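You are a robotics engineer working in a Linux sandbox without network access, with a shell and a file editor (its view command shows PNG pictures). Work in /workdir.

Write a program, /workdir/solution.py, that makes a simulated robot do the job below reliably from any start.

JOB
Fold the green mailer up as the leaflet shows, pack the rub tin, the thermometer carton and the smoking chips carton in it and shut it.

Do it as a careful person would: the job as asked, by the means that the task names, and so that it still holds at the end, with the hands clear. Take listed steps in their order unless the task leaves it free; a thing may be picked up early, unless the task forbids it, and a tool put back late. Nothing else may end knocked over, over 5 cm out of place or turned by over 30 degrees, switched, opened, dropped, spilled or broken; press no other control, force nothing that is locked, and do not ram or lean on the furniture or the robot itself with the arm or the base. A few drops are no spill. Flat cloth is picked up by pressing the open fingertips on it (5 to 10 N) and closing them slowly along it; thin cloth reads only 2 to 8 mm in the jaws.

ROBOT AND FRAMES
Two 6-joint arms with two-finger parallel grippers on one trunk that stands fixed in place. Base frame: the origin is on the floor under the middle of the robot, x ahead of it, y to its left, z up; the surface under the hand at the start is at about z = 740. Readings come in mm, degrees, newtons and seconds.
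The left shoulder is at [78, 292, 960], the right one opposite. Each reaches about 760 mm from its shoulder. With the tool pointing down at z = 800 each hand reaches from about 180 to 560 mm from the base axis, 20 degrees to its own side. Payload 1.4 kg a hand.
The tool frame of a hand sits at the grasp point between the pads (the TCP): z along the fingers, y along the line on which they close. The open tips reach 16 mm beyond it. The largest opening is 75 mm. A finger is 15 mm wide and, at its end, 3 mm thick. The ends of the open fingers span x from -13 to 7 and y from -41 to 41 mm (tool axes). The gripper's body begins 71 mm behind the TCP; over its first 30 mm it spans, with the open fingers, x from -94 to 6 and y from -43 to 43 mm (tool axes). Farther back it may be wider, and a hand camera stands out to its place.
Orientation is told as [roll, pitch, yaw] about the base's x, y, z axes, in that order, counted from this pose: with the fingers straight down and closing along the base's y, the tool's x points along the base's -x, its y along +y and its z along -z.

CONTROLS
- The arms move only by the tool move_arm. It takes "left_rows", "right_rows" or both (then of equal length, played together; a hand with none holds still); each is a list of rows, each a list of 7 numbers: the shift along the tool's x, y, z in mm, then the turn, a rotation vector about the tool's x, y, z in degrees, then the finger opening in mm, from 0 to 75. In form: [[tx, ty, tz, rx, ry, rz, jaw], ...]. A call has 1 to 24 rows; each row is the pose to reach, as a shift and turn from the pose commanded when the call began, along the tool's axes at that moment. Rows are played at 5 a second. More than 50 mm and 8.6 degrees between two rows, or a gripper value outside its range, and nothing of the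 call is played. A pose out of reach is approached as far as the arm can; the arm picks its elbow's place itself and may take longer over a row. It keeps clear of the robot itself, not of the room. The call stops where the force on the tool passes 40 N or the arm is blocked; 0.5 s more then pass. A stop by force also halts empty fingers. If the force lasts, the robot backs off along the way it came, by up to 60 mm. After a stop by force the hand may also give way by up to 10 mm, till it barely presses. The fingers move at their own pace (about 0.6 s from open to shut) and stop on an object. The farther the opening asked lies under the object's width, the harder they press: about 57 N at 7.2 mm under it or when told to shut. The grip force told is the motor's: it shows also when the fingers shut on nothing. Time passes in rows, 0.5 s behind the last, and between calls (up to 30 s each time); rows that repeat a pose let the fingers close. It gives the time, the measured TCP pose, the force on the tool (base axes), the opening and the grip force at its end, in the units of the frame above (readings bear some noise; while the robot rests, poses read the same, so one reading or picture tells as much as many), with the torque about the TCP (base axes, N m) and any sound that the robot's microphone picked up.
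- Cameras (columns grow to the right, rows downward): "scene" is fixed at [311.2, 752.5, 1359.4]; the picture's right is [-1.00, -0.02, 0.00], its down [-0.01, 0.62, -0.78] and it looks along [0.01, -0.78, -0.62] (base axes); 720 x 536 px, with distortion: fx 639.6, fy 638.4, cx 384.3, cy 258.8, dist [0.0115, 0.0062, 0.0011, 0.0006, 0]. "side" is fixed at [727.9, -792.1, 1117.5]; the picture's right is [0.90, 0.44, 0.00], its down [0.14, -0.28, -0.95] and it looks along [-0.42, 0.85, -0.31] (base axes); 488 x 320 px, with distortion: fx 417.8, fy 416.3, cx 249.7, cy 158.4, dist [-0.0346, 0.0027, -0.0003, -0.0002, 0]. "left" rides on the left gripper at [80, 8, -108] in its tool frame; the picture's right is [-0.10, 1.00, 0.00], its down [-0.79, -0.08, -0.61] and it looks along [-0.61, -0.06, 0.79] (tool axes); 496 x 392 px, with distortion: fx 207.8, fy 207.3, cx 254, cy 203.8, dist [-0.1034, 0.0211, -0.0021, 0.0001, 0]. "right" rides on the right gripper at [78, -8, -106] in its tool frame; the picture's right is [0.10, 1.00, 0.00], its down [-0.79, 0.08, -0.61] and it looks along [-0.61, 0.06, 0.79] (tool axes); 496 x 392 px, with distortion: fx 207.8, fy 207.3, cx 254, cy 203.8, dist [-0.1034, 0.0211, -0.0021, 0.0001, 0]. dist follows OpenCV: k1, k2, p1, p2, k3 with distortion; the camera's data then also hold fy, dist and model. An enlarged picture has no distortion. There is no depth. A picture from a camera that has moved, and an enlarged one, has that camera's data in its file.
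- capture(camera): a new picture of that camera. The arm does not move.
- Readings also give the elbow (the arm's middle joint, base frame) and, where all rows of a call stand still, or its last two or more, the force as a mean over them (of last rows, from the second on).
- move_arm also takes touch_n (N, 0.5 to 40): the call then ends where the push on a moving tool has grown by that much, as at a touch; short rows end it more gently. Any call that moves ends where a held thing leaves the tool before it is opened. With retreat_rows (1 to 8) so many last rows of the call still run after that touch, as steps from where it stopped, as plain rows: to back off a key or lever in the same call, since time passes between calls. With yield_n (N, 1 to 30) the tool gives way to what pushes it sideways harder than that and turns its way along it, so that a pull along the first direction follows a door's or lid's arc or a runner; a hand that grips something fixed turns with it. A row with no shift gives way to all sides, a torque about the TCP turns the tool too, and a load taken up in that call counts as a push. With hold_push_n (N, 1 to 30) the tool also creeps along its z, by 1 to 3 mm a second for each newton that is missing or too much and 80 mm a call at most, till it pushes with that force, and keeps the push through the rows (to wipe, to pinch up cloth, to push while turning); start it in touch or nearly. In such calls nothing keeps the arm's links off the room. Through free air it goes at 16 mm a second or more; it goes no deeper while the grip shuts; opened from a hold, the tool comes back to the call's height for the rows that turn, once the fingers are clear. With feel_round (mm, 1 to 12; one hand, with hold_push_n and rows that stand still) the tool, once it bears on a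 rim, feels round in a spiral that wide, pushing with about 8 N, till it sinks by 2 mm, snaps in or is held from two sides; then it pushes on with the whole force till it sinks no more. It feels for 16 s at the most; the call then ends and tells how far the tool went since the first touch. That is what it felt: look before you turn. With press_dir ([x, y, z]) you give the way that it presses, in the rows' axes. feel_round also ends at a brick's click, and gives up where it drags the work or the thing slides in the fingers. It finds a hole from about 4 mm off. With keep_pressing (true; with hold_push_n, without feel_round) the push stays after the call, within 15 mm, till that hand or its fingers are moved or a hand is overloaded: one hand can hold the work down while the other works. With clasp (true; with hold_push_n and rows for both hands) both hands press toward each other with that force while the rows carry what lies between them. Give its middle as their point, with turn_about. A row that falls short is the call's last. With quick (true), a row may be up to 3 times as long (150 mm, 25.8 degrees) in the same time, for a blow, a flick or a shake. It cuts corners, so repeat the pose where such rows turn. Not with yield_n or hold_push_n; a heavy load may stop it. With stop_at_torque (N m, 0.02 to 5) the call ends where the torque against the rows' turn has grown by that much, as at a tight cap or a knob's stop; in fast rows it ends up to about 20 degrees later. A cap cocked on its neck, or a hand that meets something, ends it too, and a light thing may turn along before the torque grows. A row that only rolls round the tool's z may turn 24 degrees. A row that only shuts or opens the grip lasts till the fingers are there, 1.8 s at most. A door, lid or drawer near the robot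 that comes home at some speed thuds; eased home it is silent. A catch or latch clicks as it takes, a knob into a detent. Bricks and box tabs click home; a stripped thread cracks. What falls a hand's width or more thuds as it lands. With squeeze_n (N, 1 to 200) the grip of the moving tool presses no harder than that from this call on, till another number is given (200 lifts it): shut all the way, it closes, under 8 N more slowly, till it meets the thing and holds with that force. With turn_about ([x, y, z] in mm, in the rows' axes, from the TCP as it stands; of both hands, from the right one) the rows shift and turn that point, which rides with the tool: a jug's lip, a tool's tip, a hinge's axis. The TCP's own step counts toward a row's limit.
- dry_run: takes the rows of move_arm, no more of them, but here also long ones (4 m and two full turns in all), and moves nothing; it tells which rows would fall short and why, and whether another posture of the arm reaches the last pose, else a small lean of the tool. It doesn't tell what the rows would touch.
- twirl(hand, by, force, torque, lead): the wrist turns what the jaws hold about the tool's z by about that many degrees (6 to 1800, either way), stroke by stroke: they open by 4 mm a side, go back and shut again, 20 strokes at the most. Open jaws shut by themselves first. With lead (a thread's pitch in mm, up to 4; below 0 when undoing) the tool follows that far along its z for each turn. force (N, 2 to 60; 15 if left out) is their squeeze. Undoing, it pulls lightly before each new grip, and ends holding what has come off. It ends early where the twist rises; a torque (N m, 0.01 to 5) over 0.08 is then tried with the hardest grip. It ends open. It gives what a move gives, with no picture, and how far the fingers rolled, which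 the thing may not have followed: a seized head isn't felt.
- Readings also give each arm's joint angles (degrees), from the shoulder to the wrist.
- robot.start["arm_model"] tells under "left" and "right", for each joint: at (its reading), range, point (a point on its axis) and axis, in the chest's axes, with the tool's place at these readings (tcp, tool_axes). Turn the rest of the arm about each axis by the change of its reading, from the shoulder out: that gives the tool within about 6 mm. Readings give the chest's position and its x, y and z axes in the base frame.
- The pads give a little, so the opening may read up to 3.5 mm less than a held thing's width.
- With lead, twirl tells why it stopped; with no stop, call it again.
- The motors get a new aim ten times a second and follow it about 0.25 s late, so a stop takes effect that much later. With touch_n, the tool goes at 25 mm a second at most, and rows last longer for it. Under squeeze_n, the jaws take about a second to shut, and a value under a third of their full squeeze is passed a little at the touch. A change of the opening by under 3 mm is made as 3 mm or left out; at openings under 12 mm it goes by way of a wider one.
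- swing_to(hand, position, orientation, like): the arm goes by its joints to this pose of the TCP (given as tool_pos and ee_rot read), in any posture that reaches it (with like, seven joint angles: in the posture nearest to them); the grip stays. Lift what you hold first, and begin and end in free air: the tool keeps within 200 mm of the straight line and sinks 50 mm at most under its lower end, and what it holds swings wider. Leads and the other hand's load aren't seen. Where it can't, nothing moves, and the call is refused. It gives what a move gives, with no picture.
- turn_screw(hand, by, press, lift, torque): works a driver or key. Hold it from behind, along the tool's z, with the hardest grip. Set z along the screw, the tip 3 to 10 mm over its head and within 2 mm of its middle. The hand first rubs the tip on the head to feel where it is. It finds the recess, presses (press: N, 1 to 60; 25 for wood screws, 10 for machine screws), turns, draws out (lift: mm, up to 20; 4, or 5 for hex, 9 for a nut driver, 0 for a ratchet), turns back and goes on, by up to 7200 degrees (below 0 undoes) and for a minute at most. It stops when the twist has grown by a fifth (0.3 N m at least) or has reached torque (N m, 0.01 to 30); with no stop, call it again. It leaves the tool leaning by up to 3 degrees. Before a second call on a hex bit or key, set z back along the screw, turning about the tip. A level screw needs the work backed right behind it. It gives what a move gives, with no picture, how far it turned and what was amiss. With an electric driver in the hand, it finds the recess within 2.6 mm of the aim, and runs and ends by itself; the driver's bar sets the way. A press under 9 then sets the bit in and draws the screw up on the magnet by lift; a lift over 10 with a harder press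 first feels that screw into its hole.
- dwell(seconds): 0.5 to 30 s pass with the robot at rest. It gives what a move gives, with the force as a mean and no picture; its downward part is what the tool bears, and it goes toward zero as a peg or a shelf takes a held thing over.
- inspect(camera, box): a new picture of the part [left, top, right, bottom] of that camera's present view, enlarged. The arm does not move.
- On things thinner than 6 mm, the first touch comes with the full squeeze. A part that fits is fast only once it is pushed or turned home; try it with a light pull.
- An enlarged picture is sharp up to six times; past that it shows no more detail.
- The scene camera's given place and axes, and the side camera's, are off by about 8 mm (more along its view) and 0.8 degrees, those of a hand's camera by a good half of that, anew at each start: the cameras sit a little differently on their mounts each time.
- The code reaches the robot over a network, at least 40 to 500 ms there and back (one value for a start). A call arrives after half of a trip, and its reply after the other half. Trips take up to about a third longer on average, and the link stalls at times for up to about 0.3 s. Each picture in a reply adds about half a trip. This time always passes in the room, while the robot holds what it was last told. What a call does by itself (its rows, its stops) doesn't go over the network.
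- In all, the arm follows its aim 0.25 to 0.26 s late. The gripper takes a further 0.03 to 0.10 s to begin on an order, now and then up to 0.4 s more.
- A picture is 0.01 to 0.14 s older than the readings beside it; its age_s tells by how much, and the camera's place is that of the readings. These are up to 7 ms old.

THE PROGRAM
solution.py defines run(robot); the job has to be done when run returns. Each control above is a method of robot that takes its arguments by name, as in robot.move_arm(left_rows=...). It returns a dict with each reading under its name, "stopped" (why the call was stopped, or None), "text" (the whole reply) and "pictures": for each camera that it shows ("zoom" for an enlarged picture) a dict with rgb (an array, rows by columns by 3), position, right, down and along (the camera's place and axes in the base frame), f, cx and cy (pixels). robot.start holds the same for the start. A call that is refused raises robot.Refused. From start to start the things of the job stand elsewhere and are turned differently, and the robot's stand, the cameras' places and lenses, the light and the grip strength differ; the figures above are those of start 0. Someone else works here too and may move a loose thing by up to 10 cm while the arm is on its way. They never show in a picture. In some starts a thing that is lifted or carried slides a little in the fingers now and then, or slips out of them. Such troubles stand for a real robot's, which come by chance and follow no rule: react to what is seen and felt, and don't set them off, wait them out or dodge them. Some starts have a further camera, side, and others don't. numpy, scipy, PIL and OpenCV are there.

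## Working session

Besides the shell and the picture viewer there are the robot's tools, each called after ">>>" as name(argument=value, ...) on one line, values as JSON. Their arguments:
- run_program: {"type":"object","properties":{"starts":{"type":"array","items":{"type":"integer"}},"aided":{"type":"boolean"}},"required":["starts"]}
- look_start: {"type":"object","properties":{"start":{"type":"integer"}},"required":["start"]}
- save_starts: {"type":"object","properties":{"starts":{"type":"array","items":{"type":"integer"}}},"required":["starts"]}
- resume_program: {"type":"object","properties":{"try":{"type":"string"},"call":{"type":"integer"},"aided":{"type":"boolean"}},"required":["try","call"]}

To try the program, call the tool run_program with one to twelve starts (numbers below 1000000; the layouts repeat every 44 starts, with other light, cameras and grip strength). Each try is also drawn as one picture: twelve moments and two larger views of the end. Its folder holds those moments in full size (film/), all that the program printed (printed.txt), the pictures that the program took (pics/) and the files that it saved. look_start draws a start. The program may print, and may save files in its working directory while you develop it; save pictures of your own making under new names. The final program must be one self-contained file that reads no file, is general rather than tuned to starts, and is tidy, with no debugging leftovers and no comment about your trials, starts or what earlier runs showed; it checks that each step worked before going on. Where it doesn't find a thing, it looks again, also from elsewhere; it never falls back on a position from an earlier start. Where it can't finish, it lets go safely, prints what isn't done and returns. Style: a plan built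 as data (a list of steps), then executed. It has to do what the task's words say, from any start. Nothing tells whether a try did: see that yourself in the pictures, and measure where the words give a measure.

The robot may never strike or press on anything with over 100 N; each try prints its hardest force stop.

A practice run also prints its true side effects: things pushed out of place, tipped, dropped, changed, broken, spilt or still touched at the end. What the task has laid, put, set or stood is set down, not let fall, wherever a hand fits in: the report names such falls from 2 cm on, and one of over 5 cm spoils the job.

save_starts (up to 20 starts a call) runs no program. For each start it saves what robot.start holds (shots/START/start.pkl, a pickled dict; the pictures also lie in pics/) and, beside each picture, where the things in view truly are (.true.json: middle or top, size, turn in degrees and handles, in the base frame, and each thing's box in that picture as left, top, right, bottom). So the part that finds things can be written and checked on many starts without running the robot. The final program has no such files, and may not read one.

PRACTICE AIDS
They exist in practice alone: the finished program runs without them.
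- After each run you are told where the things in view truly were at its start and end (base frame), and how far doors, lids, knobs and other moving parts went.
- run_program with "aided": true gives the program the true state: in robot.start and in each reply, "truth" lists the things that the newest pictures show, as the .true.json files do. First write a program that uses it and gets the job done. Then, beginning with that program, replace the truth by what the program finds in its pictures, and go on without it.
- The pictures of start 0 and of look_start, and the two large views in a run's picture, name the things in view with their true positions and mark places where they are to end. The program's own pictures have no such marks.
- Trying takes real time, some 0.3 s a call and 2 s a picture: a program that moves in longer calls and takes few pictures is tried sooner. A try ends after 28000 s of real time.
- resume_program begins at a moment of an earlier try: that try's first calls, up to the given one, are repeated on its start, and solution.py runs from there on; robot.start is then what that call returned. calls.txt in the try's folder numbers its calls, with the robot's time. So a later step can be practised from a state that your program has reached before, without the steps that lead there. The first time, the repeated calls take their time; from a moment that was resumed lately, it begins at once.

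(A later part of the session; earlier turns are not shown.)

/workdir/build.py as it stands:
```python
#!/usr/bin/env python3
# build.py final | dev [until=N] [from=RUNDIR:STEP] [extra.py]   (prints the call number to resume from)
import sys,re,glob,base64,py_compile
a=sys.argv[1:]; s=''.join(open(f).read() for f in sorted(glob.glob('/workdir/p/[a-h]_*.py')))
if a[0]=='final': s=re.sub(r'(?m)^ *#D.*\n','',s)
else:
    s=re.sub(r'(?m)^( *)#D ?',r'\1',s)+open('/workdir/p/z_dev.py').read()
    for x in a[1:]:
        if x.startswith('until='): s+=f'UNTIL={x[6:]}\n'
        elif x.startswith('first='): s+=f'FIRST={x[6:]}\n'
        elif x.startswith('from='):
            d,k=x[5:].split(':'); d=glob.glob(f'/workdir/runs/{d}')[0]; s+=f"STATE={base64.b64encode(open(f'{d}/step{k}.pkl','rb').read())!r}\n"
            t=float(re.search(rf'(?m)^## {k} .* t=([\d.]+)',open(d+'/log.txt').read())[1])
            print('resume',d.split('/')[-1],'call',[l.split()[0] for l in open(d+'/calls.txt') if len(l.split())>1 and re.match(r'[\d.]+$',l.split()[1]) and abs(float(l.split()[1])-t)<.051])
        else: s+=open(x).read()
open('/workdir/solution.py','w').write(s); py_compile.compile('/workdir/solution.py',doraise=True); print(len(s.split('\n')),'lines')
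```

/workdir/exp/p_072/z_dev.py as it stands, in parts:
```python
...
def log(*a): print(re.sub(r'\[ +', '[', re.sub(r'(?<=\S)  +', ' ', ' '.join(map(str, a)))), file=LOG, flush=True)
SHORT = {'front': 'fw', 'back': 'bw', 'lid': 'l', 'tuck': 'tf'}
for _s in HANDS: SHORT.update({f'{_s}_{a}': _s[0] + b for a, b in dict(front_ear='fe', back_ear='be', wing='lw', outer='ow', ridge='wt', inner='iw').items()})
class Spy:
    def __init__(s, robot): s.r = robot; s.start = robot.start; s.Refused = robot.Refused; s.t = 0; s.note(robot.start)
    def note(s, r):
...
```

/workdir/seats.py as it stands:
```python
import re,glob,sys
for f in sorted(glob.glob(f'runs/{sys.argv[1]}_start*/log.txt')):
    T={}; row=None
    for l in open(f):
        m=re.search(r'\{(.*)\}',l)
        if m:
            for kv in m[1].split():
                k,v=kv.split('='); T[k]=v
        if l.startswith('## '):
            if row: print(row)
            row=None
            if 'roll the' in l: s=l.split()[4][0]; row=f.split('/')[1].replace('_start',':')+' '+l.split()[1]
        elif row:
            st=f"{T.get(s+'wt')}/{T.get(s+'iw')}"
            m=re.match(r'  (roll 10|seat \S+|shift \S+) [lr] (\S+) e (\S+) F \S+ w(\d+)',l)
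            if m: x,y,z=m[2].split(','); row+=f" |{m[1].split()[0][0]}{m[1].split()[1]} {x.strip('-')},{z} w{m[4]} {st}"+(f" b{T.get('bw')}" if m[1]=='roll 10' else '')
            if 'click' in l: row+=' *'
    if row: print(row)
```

>>> run_program(starts=[33,34,36,37,40,41,42,72], aided=true)

```text
start 33: the program ran to its end; ended at 1732 s after 884 calls; force stops 0; side effects: none; picture: runs/074_start33/film.png
truly, at the start (base frame, mm): green mailer middle [307.0, 28.0, 741.0], turned -63.0 degrees; rub tin middle [325.0, 252.0, 748.0], turned -161.0 degrees; green mailer inside top [310.0, 30.0, 743.0], turned -63.0 degrees; thermometer carton middle [453.0, -475.0, 748.0], turned 173.0 degrees; smoking chips carton middle [508.0, 296.0, 748.0], turned 130.0 degrees; green mailer right outer wall middle [365.0, -87.0, 741.0], turned to -0.0 degrees (shut 90.0, open 0.0); green mailer right front ear middle [281.0, -111.0, 741.0], turned to -0.0 degrees (shut 90.0, open 0.0); green mailer right wall top middle [382.0, -122.0, 741.0], turned to -0.0 degrees (shut 90.0, open 0.0); green mailer right inner wall middle [400.0, -156.0, 741.0], turned to -0.0 degrees (shut 90.0, open 0.0); green mailer right back ear middle [434.0, -34.0, 741.0], turned to 0.0 degrees (shut 90.0, open 0.0); green mailer front wall middle [229.0, -11.0, 741.0], turned to 0.0 degrees (shut 90.0, open 0.0); green mailer back wall middle [385.0, 67.0, 741.0], turned to -0.0 degrees (shut 90.0, open 0.0); green mailer left back ear middle [333.0, 167.0, 741.0], turned to 0.0 degrees (shut 90.0, open 0.0); green mailer left outer wall middle [249.0, 143.0, 741.0], turned to -0.0 degrees (shut 90.0, open 0.0); green mailer left wall top middle [231.0, 178.0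, 741.0], turned to -0.0 degrees (shut 90.0, open 0.0); green mailer left inner wall middle [214.0, 212.0, 741.0], turned to -0.0 degrees (shut 90.0, open 0.0)
truly, at the end (base frame, mm): green mailer right wall top middle [444.0, -84.0, 812.0], turned to 93.8 degrees (shut 90.0, open 0.0); green mailer left wall top middle [432.0, 96.0, 812.0], turned to 93.5 degrees (shut 90.0, open 0.0); green mailer right outer wall middle [445.0, -87.0, 777.0], turned to 89.6 degrees (shut 90.0, open 0.0); green mailer right lid wing middle [446.0, -73.0, 784.0], turned to 94.3 degrees (shut 90.0, open 0.0); green mailer left outer wall middle [432.0, 100.0, 777.0], turned to 89.6 degrees (shut 90.0, open 0.0); green mailer left lid wing middle [435.0, 86.0, 784.0], turned to 95.4 degrees (shut 90.0, open 0.0); green mailer left inner wall middle [433.0, 93.0, 777.0], turned to 86.0 degrees (shut 90.0, open 0.0); green mailer lid middle [439.0, 6.0, 810.0], turned to 91.5 degrees (shut 90.0, open 0.0); green mailer front wall middle [387.0, 3.0, 777.0], turned to 89.3 degrees (shut 90.0, open 0.0); green mailer tuck flap middle [390.0, 3.0, 776.0], turned to 88.1 degrees (shut 90.0, open 0.0); green mailer back wall middle [489.0, 10.0, 777.0], turned to 91.1 degrees (shut 90.0, open 0.0); control knob middle [445.0, 588.0, 756.0], turned -65.0 degrees
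truly, parts that move: green mailer right outer wall turns from 90 (shut) to 0 (open) degrees: -0 at the start, -4.9 to 90.4 on the way, 89.6 at the end; green mailer right front ear turns from 90 (shut) to 0 (open) degrees: -0 at the start, -74 to 171 on the way, 89.5 at the end; green mailer right wall top turns from 90 (shut) to 0 (open) degrees: -0 at the start, -0 to 98.7 on the way, 93.8 at the end; green mailer right inner wall turns from 90 (shut) to 0 (open) degrees: -0 at the start, -0 to 111 on the way, 85.6 at the end; green mailer right back ear turns from 90 (shut) to 0 (open) degrees: 0 at the start, -67 to 172 on the way, 89.5 at the end; green mailer front wall turns from 90 (shut) to 0 (open) degrees: 0 at the start, -0.3 to 161.7 on the way, 89.3 at the end; green mailer back wall turns from 90 (shut) to 0 (open) degrees: -0 at the start, -0 to 158.8 on the way, 91.1 at the end; green mailer left back ear turns from 90 (shut) to 0 (open) degrees: 0 at the start, -62.2 to 164.8 on the way, 89.5 at the end

start 34: the program ran to its end; ended at 1344 s after 771 calls; force stops 0; side effects: none; picture: runs/074_start34/film.png
truly, at the start (base frame, mm): green mailer middle [307.0, 73.0, 741.0], turned -72.0 degrees; rub tin middle [503.0, 293.0, 748.0], turned 50.0 degrees; green mailer inside top [311.0, 74.0, 743.0], turned -72.0 degrees; thermometer carton middle [393.0, -285.0, 748.0], turned 113.0 degrees; smoking chips carton middle [391.0, 424.0, 748.0], turned -154.0 degrees; green mailer right front ear middle [261.0, -61.0, 741.0], turned to -0.0 degrees (shut 90.0, open 0.0); green mailer right outer wall middle [347.0, -50.0, 741.0], turned to -0.0 degrees (shut 90.0, open 0.0); green mailer front wall middle [225.0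, 46.0, 741.0], turned to 0.0 degrees (shut 90.0, open 0.0); green mailer right wall top middle [360.0, -87.0, 741.0], turned to -0.0 degrees (shut 90.0, open 0.0); green mailer left back ear middle [354.0, 207.0, 741.0], turned to 0.0 degrees (shut 90.0, open 0.0); green mailer right inner wall middle [371.0, -123.0, 741.0], turned to -0.0 degrees (shut 90.0, open 0.0); green mailer left wall top middle [255.0, 232.0, 741.0], turned to -0.0 degrees (shut 90.0, open 0.0); green mailer left inner wall middle [243.0, 268.0, 741.0], turned to -0.0 degrees (shut 90.0, open 0.0); green mailer left outer wall middle [267.0, 196.0, 741.0], turned to -0.0 degrees (shut 90.0, open 0.0); green mailer right back ear middle [424.0, -8.0, 741.0], turned to 0.0 degrees (shut 90.0, open 0.0); green mailer left lid wing middle [437.0, 229.0, 741.0], turned to 0.0 degrees (shut 90.0, open 0.0)
truly, at the end (base frame, mm): green mailer right wall top middle [430.0, -93.0, 812.0], turned to 91.8 degrees (shut 90.0, open 0.0); green mailer left wall top middle [426.0, 87.0, 812.0], turned to 91.4 degrees (shut 90.0, open 0.0); green mailer right outer wall middle [430.0, -97.0, 777.0], turned to 89.6 degrees (shut 90.0, open 0.0); green mailer right lid wing middle [432.0, -83.0, 784.0], turned to 94.5 degrees (shut 90.0, open 0.0); green mailer right inner wall middle [430.0, -90.0, 778.0], turned to 87.7 degrees (shut 90.0, open 0.0); green mailer left outer wall middle [426.0, 90.0, 777.0], turned to 89.6 degrees (shut 90.0, open 0.0); green mailer left lid wing middle [429.0, 77.0, 784.0], turned to 94.2 degrees (shut 90.0, open 0.0); green mailer left inner wall middle [426.0, 83.0, 778.0], turned to 88.1 degrees (shut 90.0, open 0.0); green mailer lid middle [429.0, -3.0, 810.0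], turned to 91.5 degrees (shut 90.0, open 0.0); green mailer front wall middle [376.0, -4.0, 777.0], turned to 89.3 degrees (shut 90.0, open 0.0); green mailer back wall middle [479.0, -2.0, 777.0], turned to 91.1 degrees (shut 90.0, open 0.0)
truly, parts that move: green mailer right front ear turns from 90 (shut) to 0 (open) degrees: -0 at the start, -32.1 to 164.7 on the way, 89.5 at the end; green mailer right outer wall turns from 90 (shut) to 0 (open) degrees: -0 at the start, -2.8 to 90.4 on the way, 89.6 at the end; green mailer front wall turns from 90 (shut) to 0 (open) degrees: 0 at the start, 0 to 150 on the way, 89.3 at the end; green mailer right wall top turns from 90 (shut) to 0 (open) degrees: -0 at the start, -0.1 to 98.8 on the way, 91.8 at the end; green mailer left back ear turns from 90 (shut) to 0 (open) degrees: 0 at the start, -59.1 to 166.8 on the way, 89.5 at the end; green mailer right inner wall turns from 90 (shut) to 0 (open) degrees: -0 at the start, -0.1 to 109.5 on the way, 87.7 at the end; green mailer left wall top turns from 90 (shut) to 0 (open) degrees: -0 at the start, -0.3 to 99.3 on the way, 91.4 at the end; green mailer left inner wall turns from 90 (shut) to 0 (open) degrees: -0 at the start, -0 to 109.8 on the way, 88.1 at the end

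start 36: the program ran to its end; ended at 1578 s after 839 calls; force stops 0; side effects: none; picture: runs/074_start36/film.png
truly, at the start (base frame, mm): green mailer middle [415.0, -57.0, 741.0], turned -122.0 degrees; rub tin middle [372.0, 167.0, 748.0], turned 9.0 degrees; green mailer inside top [418.0, -59.0, 743.0], turned -122.0 degrees; thermometer carton middle [544.0, -376.0, 748.0], turned -19.0 degrees; smoking chips carton middle [384.0, 296.0, 748.0], turned 98.0 degrees; green mailer left front ear middle [403.0, 84.0, 741.0], turned to -0.0 degrees (shut 90.0, open 0.0); green mailer right outer wall middle [346.0, -166.0, 741.0], turned to -0.0 degrees (shut 90.0, open 0.0); green mailer right wall top middle [325.0, -198.0, 741.0], turned to -0.0 degrees (shut 90.0, open 0.0); green mailer right front ear middle [282.0, -106.0, 741.0], turned to -0.0 degrees (shut 90.0, open 0.0); green mailer right inner wall middle [305.0, -230.0, 741.0], turned to -0.0 degrees (shut 90.0, open 0.0); green mailer front wall middle [342.0, -10.0, 741.0], turned to 0.0 degrees (shut 90.0, open 0.0); green mailer right back ear middle [427.0, -197.0, 741.0], turned to 0.0 degrees (shut 90.0, open 0.0); green mailer left outer wall middle [484.0, 52.0, 741.0], turned to -0.0 degrees (shut 90.0, open 0.0); green mailer left wall top middle [505.0, 85.0, 741.0], turned to -0.0 degrees (shut 90.0, open 0.0); green mailer left inner wall middle [525.0, 117.0, 741.0], turned to -0.0 degrees (shut 90.0, open 0.0); green mailer back wall middle [488.0, -103.0, 741.0], turned to -0.0 degrees (shut 90.0, open 0.0)
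truly, at the end (base frame, mm): green mailer right wall top middle [442.0, -82.0, 812.0], turned to 91.7 degrees (shut 90.0, open 0.0); green mailer left wall top middle [438.0, 98.0, 812.0], turned to 91.9 degrees (shut 90.0, open 0.0); green mailer right outer wall middle [442.0, -85.0, 777.0], turned to 89.6 degrees (shut 90.0, open 0.0); green mailer left outer wall middle [438.0, 102.0, 777.0], turned to 89.6 degrees (shut 90.0, open 0.0); green mailer right lid wing middle [444.0, -71.0, 784.0], turned to 95.7 degrees (shut 90.0, open 0.0); green mailer right inner wall middle [441.0, -78.0, 778.0], turned to 87.7 degrees (shut 90.0, open 0.0); green mailer left lid wing middle [440.0, 88.0, 784.0], turned to 95.1 degrees (shut 90.0, open 0.0); green mailer left inner wall middle [438.0, 95.0, 778.0], turned to 87.5 degrees (shut 90.0, open 0.0); green mailer lid middle [440.0, 8.0, 810.0], turned to 91.5 degrees (shut 90.0, open 0.0); green mailer front wall middle [388.0, 7.0, 777.0], turned to 89.3 degrees (shut 90.0, open 0.0); green mailer back wall middle [491.0, 9.0, 777.0], turned to 91.1 degrees (shut 90.0, open 0.0)
truly, parts that move: green mailer left front ear turns from 90 (shut) to 0 (open) degrees: -0 at the start, -78.8 to 162.6 on the way, 89.5 at the end; green mailer right outer wall turns from 90 (shut) to 0 (open) degrees: -0 at the start, -1.5 to 90.4 on the way, 89.6 at the end; green mailer right wall top turns from 90 (shut) to 0 (open) degrees: -0 at the start, -0.1 to 99.1 on the way, 91.7 at the end; green mailer right front ear turns from 90 (shut) to 0 (open) degrees: -0 at the start, -78.8 to 163 on the way, 89.5 at the end; green mailer right inner wall turns from 90 (shut) to 0 (open) degrees: -0 at the start, -0 to 110.9 on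 the way, 87.7 at the end; green mailer front wall turns from 90 (shut) to 0 (open) degrees: 0 at the start, -0.2 to 163.2 on the way, 89.3 at the end; green mailer right back ear turns from 90 (shut) to 0 (open) degrees: 0 at the start, -40.5 to 172 on the way, 89.5 at the end; green mailer left outer wall turns from 90 (shut) to 0 (open) degrees: -0 at the start, -3.1 to 90.4 on the way, 89.6 at the end

start 37: the program ran to its end; ended at 1310 s after 752 calls; force stops 0; side effects: none; picture: runs/074_start37/film.png
truly, at the start (base frame, mm): green mailer middle [407.0, -64.0, 741.0], turned -104.0 degrees; rub tin middle [506.0, 282.0, 748.0], turned 101.0 degrees; green mailer inside top [411.0, -65.0, 743.0], turned -104.0 degrees; thermometer carton middle [591.0, -482.0, 748.0], turned 105.0 degrees; smoking chips carton middle [602.0, 124.0, 748.0], turned 122.0 degrees; green mailer right outer wall middle [377.0, -190.0, 741.0], turned to -0.0 degrees (shut 90.0, open 0.0); green mailer right front ear middle [297.0, -154.0, 741.0], turned to -0.0 degrees (shut 90.0, open 0.0); green mailer right wall top middle [368.0, -227.0, 741.0], turned to -0.0 degrees (shut 90.0, open 0.0); green mailer right inner wall middle [359.0, -264.0, 741.0], turned to -0.0 degrees (shut 90.0, open 0.0); green mailer right back ear middle [464.0, -194.0, 741.0], turned to 0.0 degrees (shut 90.0, open 0.0); green mailer front wall middle [323.0, -44.0, 741.0], turned to 0.0 degrees (shut 90.0, open 0.0); green mailer back wall middle [492.0, -85.0, 741.0], turned to -0.0 degrees (shut 90.0, open 0.0); green mailer right lid wing middle [548.0, -210.0, 741.0], turned to 0.0 degrees (shut 90.0, open 0.0); green mailer lid middle [575.0, -105.0,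 741.0], turned to -0.0 degrees (shut 90.0, open 0.0); green mailer left front ear middle [350.0, 65.0, 741.0], turned to -0.0 degrees (shut 90.0, open 0.0); green mailer left outer wall middle [437.0, 61.0, 741.0], turned to -0.0 degrees (shut 90.0, open 0.0)
truly, at the end (base frame, mm): green mailer right wall top middle [436.0, -96.0, 812.0], turned to 93.4 degrees (shut 90.0, open 0.0); green mailer left wall top middle [448.0, 84.0, 812.0], turned to 92.7 degrees (shut 90.0, open 0.0); green mailer right outer wall middle [435.0, -100.0, 777.0], turned to 89.6 degrees (shut 90.0, open 0.0); green mailer right lid wing middle [439.0, -86.0, 784.0], turned to 94.5 degrees (shut 90.0, open 0.0); green mailer left outer wall middle [448.0, 87.0, 777.0], turned to 89.6 degrees (shut 90.0, open 0.0); green mailer left lid wing middle [450.0, 74.0, 784.0], turned to 93.0 degrees (shut 90.0, open 0.0); green mailer left inner wall middle [448.0, 80.0, 778.0], turned to 86.8 degrees (shut 90.0, open 0.0); green mailer lid middle [442.0, -6.0, 810.0], turned to 91.5 degrees (shut 90.0, open 0.0); green mailer front wall middle [390.0, -3.0, 777.0], turned to 89.3 degrees (shut 90.0, open 0.0); green mailer tuck flap middle [393.0, -3.0, 776.0], turned to 88.1 degrees (shut 90.0, open 0.0)
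truly, parts that move: green mailer right outer wall turns from 90 (shut) to 0 (open) degrees: -0 at the start, -0.3 to 90.4 on the way, 89.6 at the end; green mailer right front ear turns from 90 (shut) to 0 (open) degrees: -0 at the start, -78.8 to 167.4 on the way, 89.5 at the end; green mailer right wall top turns from 90 (shut) to 0 (open) degrees: -0 at the start, -0.1 to 99 on the way, 93.4 at the end; green mailer right inner wall turns from 90 (shut) to 0 (open) degrees: -0 at the start, -0 to 110.6 on the way, 86 at the end; green mailer right back ear turns from 90 (shut) to 0 (open) degrees: 0 at the start, -42.2 to 172 on the way, 89.5 at the end; green mailer front wall turns from 90 (shut) to 0 (open) degrees: 0 at the start, -0.3 to 163.1 on the way, 89.3 at the end; green mailer back wall turns from 90 (shut) to 0 (open) degrees: -0 at the start, -0 to 152.7 on the way, 91.1 at the end; green mailer right lid wing turns from 90 (shut) to 0 (open) degrees: 0 at the start, -25.4 to 168.6 on the way, 94.5 at the end

start 40: the program ran to its end; ended at 1437 s after 771 calls; force stops 0; side effects: none; picture: runs/074_start40/film.png
truly, at the start (base frame, mm): green mailer middle [295.0, -52.0, 741.0], turned -71.0 degrees; rub tin middle [358.0, 272.0, 748.0], turned 148.0 degrees; green mailer inside top [298.0, -50.0, 743.0], turned -71.0 degrees; thermometer carton middle [339.0, -403.0, 748.0], turned -13.0 degrees; smoking chips carton middle [562.0, 216.0, 748.0], turned -128.0 degrees; green mailer right wall top middle [351.0, -210.0, 741.0], turned to -0.0 degrees (shut 90.0, open 0.0); green mailer right outer wall middle [338.0, -173.0, 741.0], turned to -0.0 degrees (shut 90.0, open 0.0); green mailer left outer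 wall middle [252.0, 70.0, 741.0], turned to -0.0 degrees (shut 90.0, open 0.0); green mailer right inner wall middle [363.0, -246.0, 741.0], turned to -0.0 degrees (shut 90.0, open 0.0); green mailer left wall top middle [239.0, 107.0, 741.0], turned to -0.0 degrees (shut 90.0, open 0.0); green mailer left inner wall middle [226.0, 142.0, 741.0], turned to -0.0 degrees (shut 90.0, open 0.0); green mailer left back ear middle [338.0, 83.0, 741.0], turned to 0.0 degrees (shut 90.0, open 0.0); green mailer right front ear middle [252.0, -186.0, 741.0], turned to -0.0 degrees (shut 90.0, open 0.0); green mailer right back ear middle [413.0, -129.0, 741.0], turned to 0.0 degrees (shut 90.0, open 0.0); green mailer left front ear middle [177.0, 26.0, 741.0], turned to -0.0 degrees (shut 90.0, open 0.0); green mailer back wall middle [377.0, -23.0, 741.0], turned to -0.0 degrees (shut 90.0, open 0.0)
truly, at the end (base frame, mm): green mailer right wall top middle [433.0, -86.0, 812.0], turned to 92.5 degrees (shut 90.0, open 0.0); green mailer left wall top middle [435.0, 95.0, 812.0], turned to 91.4 degrees (shut 90.0, open 0.0); green mailer right outer wall middle [433.0, -89.0, 777.0], turned to 89.6 degrees (shut 90.0, open 0.0); green mailer right lid wing middle [436.0, -75.0, 784.0], turned to 96.0 degrees (shut 90.0, open 0.0); green mailer left outer wall middle [435.0, 98.0, 777.0], turned to 89.6 degrees (shut 90.0, open 0.0); green mailer left lid wing middle [437.0, 84.0, 784.0], turned to 94.9 degrees (shut 90.0, open 0.0); green mailer left inner wall middle [435.0, 91.0, 778.0], turned to 88.0 degrees (shut 90.0, open 0.0); green mailer lid middle [434.0, 4.0, 810.0], turned to 91.5 degrees (shut 90.0, open 0.0); green mailer front wall middle [382.0, 5.0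, 777.0], turned to 89.3 degrees (shut 90.0, open 0.0); green mailer tuck flap middle [385.0, 5.0, 776.0], turned to 88.1 degrees (shut 90.0, open 0.0); green mailer back wall middle [485.0, 4.0, 777.0], turned to 91.1 degrees (shut 90.0, open 0.0); control knob middle [495.0, 538.0, 756.0], turned -65.0 degrees
truly, parts that move: green mailer right wall top turns from 90 (shut) to 0 (open) degrees: -0 at the start, -0.1 to 98.8 on the way, 92.5 at the end; green mailer right outer wall turns from 90 (shut) to 0 (open) degrees: -0 at the start, -3.3 to 90.4 on the way, 89.6 at the end; green mailer left outer wall turns from 90 (shut) to 0 (open) degrees: -0 at the start, -1.1 to 90.4 on the way, 89.6 at the end; green mailer right inner wall turns from 90 (shut) to 0 (open) degrees: -0 at the start, -0 to 110.4 on the way, 86.9 at the end; green mailer left wall top turns from 90 (shut) to 0 (open) degrees: -0 at the start, -0.2 to 99.1 on the way, 91.4 at the end; green mailer left inner wall turns from 90 (shut) to 0 (open) degrees: -0 at the start, -0 to 110 on the way, 88 at the end; green mailer left back ear turns from 90 (shut) to 0 (open) degrees: 0 at the start, -54.1 to 161.7 on the way, 89.5 at the end; green mailer right front ear turns from 90 (shut) to 0 (open) degrees: -0 at the start, -52.5 to 165.7 on the way, 89.5 at the end

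start 41: the program ran to its end; ended at 1260 s after 764 calls; force stops 0; side effects: none; picture: runs/074_start41/film.png
truly, at the start (base frame, mm): green mailer middle [397.0, -29.0, 741.0], turned -113.0 degrees; rub tin middle [361.0, 362.0, 748.0], turned 136.0 degrees; green mailer inside top [401.0, -30.0, 743.0], turned -113.0 degrees; thermometer carton middle [469.0, -393.0, 748.0], turned 137.0 degrees; smoking chips carton middle [480.0, 288.0, 748.0], turned 80.0 degrees; green mailer left front ear middle [364.0, 109.0, 741.0], turned to -0.0 degrees (shut 90.0, open 0.0); green mailer right outer wall middle [346.0, -147.0, 741.0], turned to -0.0 degrees (shut 90.0, open 0.0); green mailer right wall top middle [330.0, -183.0, 741.0], turned to -0.0 degrees (shut 90.0, open 0.0); green mailer right front ear middle [274.0, -98.0, 741.0], turned to -0.0 degrees (shut 90.0, open 0.0); green mailer right inner wall middle [315.0, -217.0, 741.0], turned to -0.0 degrees (shut 90.0, open 0.0); green mailer left inner wall middle [479.0, 160.0, 741.0], turned to -0.0 degrees (shut 90.0, open 0.0); green mailer left wall top middle [464.0, 125.0, 741.0], turned to -0.0 degrees (shut 90.0, open 0.0); green mailer left outer wall middle [449.0, 90.0, 741.0], turned to -0.0 degrees (shut 90.0, open 0.0); green mailer right back ear middle [431.0, -166.0, 741.0], turned to 0.0 degrees (shut 90.0, open 0.0); green mailer front wall middle [318.0, 6.0, 741.0], turned to 0.0 degrees (shut 90.0, open 0.0); green mailer back wall middle [477.0, -63.0, 741.0], turned to -0.0 degrees (shut 90.0, open 0.0)
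truly, at the end (base frame, mm): green mailer right wall top middle [434.0, -91.0, 812.0], turned to 92.2 degrees (shut 90.0, open 0.0); green mailer left wall top middle [433.0, 89.0, 812.0], turned to 91.9 degrees (shut 90.0, open 0.0); green mailer right outer wall middle [434.0, -94.0, 777.0], turned to 89.6 degrees (shut 90.0, open 0.0); green mailer right lid wing middle [436.0, -80.0, 784.0], turned to 95.5 degrees (shut 90.0, open 0.0); green mailer right inner wall middle [434.0, -87.0, 778.0], turned to 87.2 degrees (shut 90.0, open 0.0); green mailer left outer wall middle [433.0, 93.0, 777.0], turned to 89.6 degrees (shut 90.0, open 0.0); green mailer left lid wing middle [436.0, 79.0, 784.0], turned to 95.2 degrees (shut 90.0, open 0.0); green mailer left inner wall middle [433.0, 86.0, 778.0], turned to 87.5 degrees (shut 90.0, open 0.0); green mailer lid middle [434.0, -1.0, 810.0], turned to 91.5 degrees (shut 90.0, open 0.0); green mailer front wall middle [382.0, -1.0, 777.0], turned to 89.3 degrees (shut 90.0, open 0.0); green mailer tuck flap middle [385.0, -1.0, 776.0], turned to 88.1 degrees (shut 90.0, open 0.0)
truly, parts that move: green mailer left front ear turns from 90 (shut) to 0 (open) degrees: -0 at the start, -59.5 to 160.4 on the way, 89.5 at the end; green mailer right outer wall turns from 90 (shut) to 0 (open) degrees: -0 at the start, -3.4 to 90.3 on the way, 89.6 at the end; green mailer right wall top turns from 90 (shut) to 0 (open) degrees: -0 at the start, -0 to 98.5 on the way, 92.2 at the end; green mailer right front ear turns from 90 (shut) to 0 (open) degrees: -0 at the start, -59.5 to 161.9 on the way, 89.5 at the end; green mailer right inner wall turns from 90 (shut) to 0 (open) degrees: -0 at the start, -0 to 110.2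 on the way, 87.2 at the end; green mailer left inner wall turns from 90 (shut) to 0 (open) degrees: -0 at the start, -0 to 110.3 on the way, 87.5 at the end; green mailer left wall top turns from 90 (shut) to 0 (open) degrees: -0 at the start, -0.3 to 99.2 on the way, 91.9 at the end; green mailer left outer wall turns from 90 (shut) to 0 (open) degrees: -0 at the start, -1.7 to 90.4 on the way, 89.6 at the end

start 42: the program ran to its end; ended at 1492 s after 729 calls; force stops 0; side effects: none; picture: runs/074_start42/film.png
truly, at the start (base frame, mm): green mailer middle [370.0, 84.0, 741.0], turned -69.0 degrees; rub tin middle [405.0, 456.0, 748.0], turned 137.0 degrees; green mailer inside top [373.0, 85.0, 743.0], turned -69.0 degrees; thermometer carton middle [439.0, -332.0, 748.0], turned -8.0 degrees; smoking chips carton middle [560.0, 301.0, 748.0], turned 44.0 degrees; green mailer right front ear middle [329.0, -52.0, 741.0], turned to -0.0 degrees (shut 90.0, open 0.0); green mailer front wall middle [288.0, 53.0, 741.0], turned to -0.0 degrees (shut 90.0, open 0.0); green mailer right outer wall middle [415.0, -37.0, 741.0], turned to -0.0 degrees (shut 90.0, open 0.0); green mailer right wall top middle [429.0, -73.0, 741.0], turned to -0.0 degrees (shut 90.0, open 0.0); green mailer right inner wall middle [442.0, -109.0, 741.0], turned to 0.0 degrees (shut 90.0, open 0.0); green mailer left front ear middle [250.0, 159.0, 741.0], turned to -0.0 degrees (shut 90.0, open 0.0); green mailer left wall top middle [311.0, 241.0, 741.0], turned to -0.0 degrees (shut 90.0, open 0.0); green mailer left inner wall middle [297.0, 277.0, 741.0], turned to 0.0 degrees (shut 90.0, open 0.0); green mailer left outer wall middle [324.0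, 205.0, 741.0], turned to -0.0 degrees (shut 90.0, open 0.0); green mailer right back ear middle [489.0, 9.0, 741.0], turned to 0.0 degrees (shut 90.0, open 0.0); green mailer back wall middle [451.0, 115.0, 741.0], turned to 0.0 degrees (shut 90.0, open 0.0)
truly, at the end (base frame, mm): green mailer right wall top middle [436.0, -87.0, 812.0], turned to 91.7 degrees (shut 90.0, open 0.0); green mailer left wall top middle [438.0, 93.0, 813.0], turned to 89.7 degrees (shut 90.0, open 0.0); green mailer right outer wall middle [436.0, -90.0, 777.0], turned to 89.6 degrees (shut 90.0, open 0.0); green mailer right lid wing middle [439.0, -77.0, 784.0], turned to 94.6 degrees (shut 90.0, open 0.0); green mailer left outer wall middle [439.0, 97.0, 777.0], turned to 89.6 degrees (shut 90.0, open 0.0); green mailer right inner wall middle [436.0, -83.0, 778.0], turned to 87.7 degrees (shut 90.0, open 0.0); green mailer left lid wing middle [441.0, 83.0, 784.0], turned to 94.6 degrees (shut 90.0, open 0.0); green mailer left inner wall middle [438.0, 89.0, 778.0], turned to 89.7 degrees (shut 90.0, open 0.0); green mailer lid middle [438.0, 3.0, 810.0], turned to 91.5 degrees (shut 90.0, open 0.0); green mailer front wall middle [385.0, 4.0, 777.0], turned to 89.3 degrees (shut 90.0, open 0.0); green mailer tuck flap middle [388.0, 4.0, 776.0], turned to 88.1 degrees (shut 90.0, open 0.0); green mailer back wall middle [488.0, 2.0, 777.0], turned to 91.1 degrees (shut 90.0, open 0.0)
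truly, parts that move: green mailer right front ear turns from 90 (shut) to 0 (open) degrees: -0 at the start, -18.1 to 160.7 on the way, 89.5 at the end; green mailer front wall turns from 90 (shut) to 0 (open) degrees: -0 at the start, -0 to 144.5 on the way, 89.3 at the end; green mailer right outer wall turns from 90 (shut) to 0 (open) degrees: -0 at the start, -4.4 to 90.4 on the way, 89.6 at the end; green mailer right wall top turns from 90 (shut) to 0 (open) degrees: -0 at the start, -0.1 to 98.6 on the way, 91.7 at the end; green mailer right inner wall turns from 90 (shut) to 0 (open) degrees: 0 at the start, 0 to 110.4 on the way, 87.7 at the end; green mailer left front ear turns from 90 (shut) to 0 (open) degrees: -0 at the start, -17.3 to 161 on the way, 89.5 at the end; green mailer left wall top turns from 90 (shut) to 0 (open) degrees: -0 at the start, -0.3 to 99.2 on the way, 89.7 at the end; green mailer left inner wall turns from 90 (shut) to 0 (open) degrees: 0 at the start, 0 to 109.6 on the way, 89.7 at the end

start 72: the program ran to its end; ended at 1361 s after 719 calls; force stops 0; side effects: none; picture: runs/074_start72/film.png
truly, at the start (base frame, mm): green mailer middle [431.0, -2.0, 741.0], turned -108.0 degrees; rub tin middle [330.0, 348.0, 748.0], turned -103.0 degrees; green mailer inside top [434.0, -3.0, 743.0], turned -108.0 degrees; thermometer carton middle [608.0, -301.0, 748.0], turned 2.0 degrees; smoking chips carton middle [489.0, 342.0, 748.0], turned 128.0 degrees; green mailer left front ear middle [385.0, 132.0, 741.0], turned to -0.0 degrees (shut 90.0, open 0.0); green mailer left outer wall middle [471.0, 121.0, 741.0], turned to -0.0 degrees (shut 90.0, open 0.0); green mailer left wall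 top middle [484.0, 158.0, 741.0], turned to -0.0 degrees (shut 90.0, open 0.0); green mailer left inner wall middle [496.0, 193.0, 741.0], turned to -0.0 degrees (shut 90.0, open 0.0); green mailer right front ear middle [314.0, -82.0, 741.0], turned to -0.0 degrees (shut 90.0, open 0.0); green mailer front wall middle [348.0, 26.0, 741.0], turned to 0.0 degrees (shut 90.0, open 0.0); green mailer right outer wall middle [390.0, -124.0, 741.0], turned to -0.0 degrees (shut 90.0, open 0.0); green mailer right wall top middle [377.0, -161.0, 741.0], turned to -0.0 degrees (shut 90.0, open 0.0); green mailer right inner wall middle [365.0, -197.0, 741.0], turned to -0.0 degrees (shut 90.0, open 0.0); green mailer left back ear middle [547.0, 78.0, 741.0], turned to 0.0 degrees (shut 90.0, open 0.0); green mailer back wall middle [513.0, -29.0, 741.0], turned to -0.0 degrees (shut 90.0, open 0.0)
truly, at the end (base frame, mm): green mailer right wall top middle [427.0, -95.0, 812.0], turned to 92.9 degrees (shut 90.0, open 0.0); green mailer left wall top middle [424.0, 85.0, 812.0], turned to 92.6 degrees (shut 90.0, open 0.0); green mailer right outer wall middle [427.0, -98.0, 777.0], turned to 89.6 degrees (shut 90.0, open 0.0); green mailer right lid wing middle [429.0, -84.0, 784.0], turned to 95.4 degrees (shut 90.0, open 0.0); green mailer left outer wall middle [424.0, 89.0, 777.0], turned to 89.6 degrees (shut 90.0, open 0.0); green mailer left lid wing middle [427.0, 75.0, 784.0], turned to 95.6 degrees (shut 90.0, open 0.0); green mailer left inner wall middle [424.0, 82.0, 778.0], turned to 86.8 degrees (shut 90.0, open 0.0); green mailer lid middle [426.0, -5.0, 810.0], turned to 91.5 degrees (shut 90.0, open 0.0); green mailer front wall middle [374.0, -6.0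, 777.0], turned to 89.3 degrees (shut 90.0, open 0.0); green mailer tuck flap middle [377.0, -6.0, 776.0], turned to 88.1 degrees (shut 90.0, open 0.0); green mailer back wall middle [477.0, -4.0, 777.0], turned to 91.1 degrees (shut 90.0, open 0.0)
truly, parts that move: green mailer left front ear turns from 90 (shut) to 0 (open) degrees: -0 at the start, -32.2 to 161.8 on the way, 89.5 at the end; green mailer left outer wall turns from 90 (shut) to 0 (open) degrees: -0 at the start, -3.3 to 90.4 on the way, 89.6 at the end; green mailer left wall top turns from 90 (shut) to 0 (open) degrees: -0 at the start, -0.3 to 99.3 on the way, 92.6 at the end; green mailer left inner wall turns from 90 (shut) to 0 (open) degrees: -0 at the start, -0 to 109.3 on the way, 86.8 at the end; green mailer right front ear turns from 90 (shut) to 0 (open) degrees: -0 at the start, -32.1 to 164.4 on the way, 89.5 at the end; green mailer front wall turns from 90 (shut) to 0 (open) degrees: 0 at the start, 0 to 149.9 on the way, 89.3 at the end; green mailer right outer wall turns from 90 (shut) to 0 (open) degrees: -0 at the start, -5 to 90.3 on the way, 89.6 at the end; green mailer right wall top turns from 90 (shut) to 0 (open) degrees: -0 at the start, -0.1 to 98.9 on the way, 92.9 at the end
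```

```bash
cd /workdir; cat > sumrun.sh <<'EOF'
for d in runs/$1_*; do echo "== $d $(grep -o "the=[0-9,-]*\|smo=[0-9,-]*\|rub=[0-9,-]*" $d/log.txt | tac | awk -F= '!s[$1]++' | tr '\n' ' ')"; grep "TROUBLE\|STOP\|FAILED\|CRASH\|^## [0-9]*r\|thud" $d/log.txt | grep -v "STOP.*left the tool" | cut -c1-150; done
EOF
sh sumrun.sh 074; python3 seats.py 074 | awk '{n=gsub(/\|sp/,"|sp"); printf "%s/%s:%d ",$1,$2,n} END{print ""}'
```

```text
== runs/074_start33 rub=439,10,783,93,0 smo=437,8,767,-87,0 the=442,10,751,-87,0 
  TROUBLE the left side did not lock {}
## 16r roll the left side over t=1021.6 {}
  TROUBLE the thermometer carton is not in the fingers {}
## 18r pack the thermometer carton t=1162.6 {}
== runs/074_start34 rub=429,3,783,-89,0 smo=431,-2,767,92,0 the=442,2,751,92,0 
  TROUBLE the rub tin is not in the fingers {}
## 20r pack the rub tin t=1003.4 {}
== runs/074_start36 rub=442,12,783,-88,0 smo=441,10,767,-90,0 the=447,7,751,91,0 
  TROUBLE stopped in row 5 (right hand): the held thing left the tool; the commanded pose is now the measured one {the=539,-374,748,-18,0}
## 5r clear the room for folding t=171.6 {}
  TROUBLE the left side did not lock {y=2}
## 16r roll the left side over t=968.1 {}
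== runs/074_start37 rub=444,-4,783,-93,0 smo=447,-3,767,87,0 the=448,-7,751,-89,0 
== runs/074_start40 smo=434,0,767,89,0 rub=436,4,783,-89,0 the=448,9,751,91,0 
== runs/074_start41 rub=433,-1,783,-91,0 smo=434,-5,767,-90,0 the=443,4,751,-88,0 
== runs/074_start42 rub=438,10,783,-91,0 smo=438,5,767,-90,0 the=445,6,751,91,0 
== runs/074_start72 rub=426,-4,783,90,0 smo=426,-3,767,90,0 the=431,-3,751,91,0 
074:33/15:2 074:33/16:2 074:33/16r:1 074:34/15:1 074:34/16:1 074:36/15:1 074:36/16:2 074:36/16r:1 074:37/15:2 074:37/16:1 074:40/15:1 074:40/16:1 074:41/15:1 074:41/16:1 074:42/15:1 074:42/16:1 074:72/15:1 074:72/16:1 
```

```bash
cd /workdir && awk '/^## 18 /,/^## 19 /' runs/074_start33/log.txt | cut -c1-150 | head -16; awk '/^## 20 /,/^## 21 /' runs/074_start34/log.txt | cut -c1-150| head -14;  awk '/^## 5 /,/^## 6 /' runs/074_start36/log.txt | cut -c1-150
```

```text
## 18 pack the thermometer carton t=1105.9 {}
  look lrss 1232/5 e -6,-13,-2 d 1,-1,-2 0,1,1 -1,0,-1 -1,-1,-3 l=-1 {}
  look lrss 1657/36 e -6,-14,-1 d -1,0,1 0,2,1 0,-1,0 0,-2,0 l=-1 fw=91 {y=9 yaw=-126}
  near the 2.5 -20,-21,-2 {}
  gripped r 392,294,6 e 3,1,2 F 0,0,0 w33 {the=358,-445,748,173,0}
  TROUBLE the thermometer carton is not in the fingers {}
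## 18r pack the thermometer carton t=1162.6 {}
  look lrss 1631/40 e -7,-14,-1 d 0,1,1 1,1,1 -1,-2,-1 0,-3,0 l=-1 {}
  near the None None {}
  near the None None {}
  things the -20,-18,-2 {}
  near the 2.5 -19,-20,-2 {}
  gripped r 424,202,8 e 2,1,2 F 0,0,0 w41 {}
  held 2,0,0 10 {the=356,-446,783,173,1}
  detour 320,-350 320,-350 0 1
  look lr 484/41 e -5,-12,-1 d 0,1,1 0,-1,1 l=-1 {the=338,-89,840,-126,6}
## 20 pack the rub tin t=982.3 {}
  look lrss 1590/39 e -7,1,0 d 1,1,0 0,-2,3 -1,2,-1 -1,2,0 l=-3 {}
  near rub 2.9 -1,2,0 {}
  gripped l -266,314,6 e 1,1,1 F 0,1,0 w45 {rub=464,455,748,-1,0}
  TROUBLE the rub tin is not in the fingers {}
## 20r pack the rub tin t=1003.4 {}
  look lrss 1657/28 e -8,1,-1 d 1,1,0 0,-2,3 -1,2,-1 -1,2,0 l=-3 {}
  near rub None None {}
  near rub None None {}
  things rub -5,5,1 {}
  near rub 3.0 -4,2,0 {}
  gripped l -342,297,6 e 0,2,1 F 0,0,0 w56 {}
  held 3,5,-1 10 {rub=463,454,782,-1,1}
  detour 320,260 320,260 0 1
## 5 clear the room for folding t=143.8 {}
  things the -9,-8,-1 smo 1,-1,-1 rub 4,-8,-2 {}
  near the 2.7 -6,-9,-1 {}
  gripped r 381,168,9 e -1,3,4 F 0,1,1 w41 {}
  STOP stopped in row 5 (right hand): the held thing left the tool; the commanded pose is now the measured one
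  TROUBLE stopped in row 5 (right hand): the held thing left the tool; the commanded pose is now the measured one {the=539,-374,748,-18,0}
## 5r clear the room for folding t=171.6 {}
  things the -9,-8,-2 smo 0,-2,-1 rub 4,-8,-2 {}
  near the 2.8 -6,-9,-1 {}
  gripped r 379,159,4 e -1,0,1 F 0,0,0 w41 {}
  held 3,2,0 10 {the=538,-373,783,-18,1}
  down r 403,9,5 e -2,-3,-1 F 0,0,1 w41 {the=391,-395,751,1,1}
  things the -11,-6,-1 smo 0,-2,1 rub 4,-8,-2 {the=391,-395,748,1,0}
## 6 start the back wall t=201.8 {}
```

```bash
cd /workdir && rm -rf exp/p_074 && cp -r p exp/p_074 && ./build.py final && grep -n "#" solution.py | grep -v "# -----" | cut -c1-150; grep -n "open(\|log(\|truth\|print(\|pickle" solution.py; tail -25 solution.py
```

```text
2284 lines
110:STIFFNESS = np.array([75, 75, 75, 12, 10, 9.0])  # N m per radian
111:USUAL_SAG = np.array([0, -2, 1, -2, 0, 0.0])  # true joint angles less their readings
179:    hinge: tuple  # a point on the crease, in the flat blank
180:    outward: tuple  # the way from the crease into the panel
219:BLANK_MIDDLE = np.array([0, 48.0, 0])  # of the smallest circle round the blank
264:# In the order of packing: the narrowest goes lowest, where the fingers have least room.
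400:    matched: int  # rim points that lie on an edge of green
401:    missed: int  # rim points that do not, though a hand's camera has them in plain view
621:TIP = np.array([0.5, 0, 16.0])  # middle of the shut fingers' end, in the tool's frame
622:HEEL = np.array([6.5, 0, 16.0])  # its corner on the camera's side
623:PALM = np.array([6.0, 0, -60.0])  # the edge of the gripper's body between the fingers, on the camera's side
680:    long_way = abs(change[5]) > 110  # then the shortest turn may lead through the wrist's stop
703:        self.things = {}  # name: pose in the base frame
705:        self.begun = None  # the thing on its way into the box
706:        self.held = None  # the name of the thing in the fingers, and the grasp on it
707:        self.free_from = None  # the x from which on the table bears a thing
708:        self.free_to = None  # the x up to which the table is clear of the leaflet
710:        self.clicks_before = {}  # side: the clicks that had been heard when work on it began
787:        # Card that slides off a finger ends the call, too: both hands take up their paths again.
1046:# Places for the box's middle: the best x for the arms, and the depth needed between it and the leaflet.
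1141:ACROSS_FLAP = np.array([[0, 0, -1.0], [-1, 0, 0], [0, 1, 0]])  # fingers in a panel's plane, from its right
1155:    crease: float  # X of its crease
1156:    edge: tuple  # the middle of its outer edge
1157:    lean: float  # of the hand that pinches it up
1159:    slant: float  # of the hand that grips it
1226:    low = at(0).moved(0, 0, 6)  # the lower of the parted fingers skims the table
1405:    shy = on_front_wall(rig, rig.angles["front"], lean=9)  # the wrist comes down in front of the lid, not on it
1518:# stage: outer wall's angle, inner wall's bend, place of the finger on it, the hand's two leans, opening
1792:    # stage: lid, flap, the hand's lean, push, its direction, opening
1835:    angles, lid = rig.angles, min(rig.angles["lid"], 66)  # laid flatter, the wrist would meet the robot's shelf
1867:TABLE_SIDE = 432.0  # things are set down no farther out than this, or than they lay
1937:    off_centre: float = 0.0  # by how much the thing's middle lies beyond the fingers
2185:    y = 27 - THINGS[name].size[1] / 2  # the rear finger just clears the lid
1879:def footprint(name, count=7):
1887:    points = footprint(name)
1892:    return np.vstack([apply(rig.things[other], footprint(other, 21)) if other != name and other not in rig.packed
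2114:        return np.abs(apply(place, footprint(name))[:, 1]).max()
2165:    return place is not None and (np.abs(apply(inv(rig.box) @ place, footprint(name))[:, :2]) < [88, 52]).all()
2280:            print(f"Could not {step.name}: {trouble}.")
2281:            print("Not done: " + "; ".join(left.name for left in PLAN[number:]) + ".")
2283:    print("The mailer is folded, packed and shut.")
    let_go(rig)


def carry_out(rig, step):
    """Tries a step until it has worked; returns the last trouble if it never did."""
    trouble = None
    for _ in range(step.tries):
        try:
            step.action(rig, *step.arguments)
            return None
        except Exception as error:
            trouble = error
            recover(rig)
    return trouble


def run(robot):
    rig = Rig(robot)
    for number, step in enumerate(PLAN):
        trouble = carry_out(rig, step)
        if trouble is not None:
            print(f"Could not {step.name}: {trouble}.")
            print("Not done: " + "; ".join(left.name for left in PLAN[number:]) + ".")
            return
    print("The mailer is folded, packed and shut.")
```

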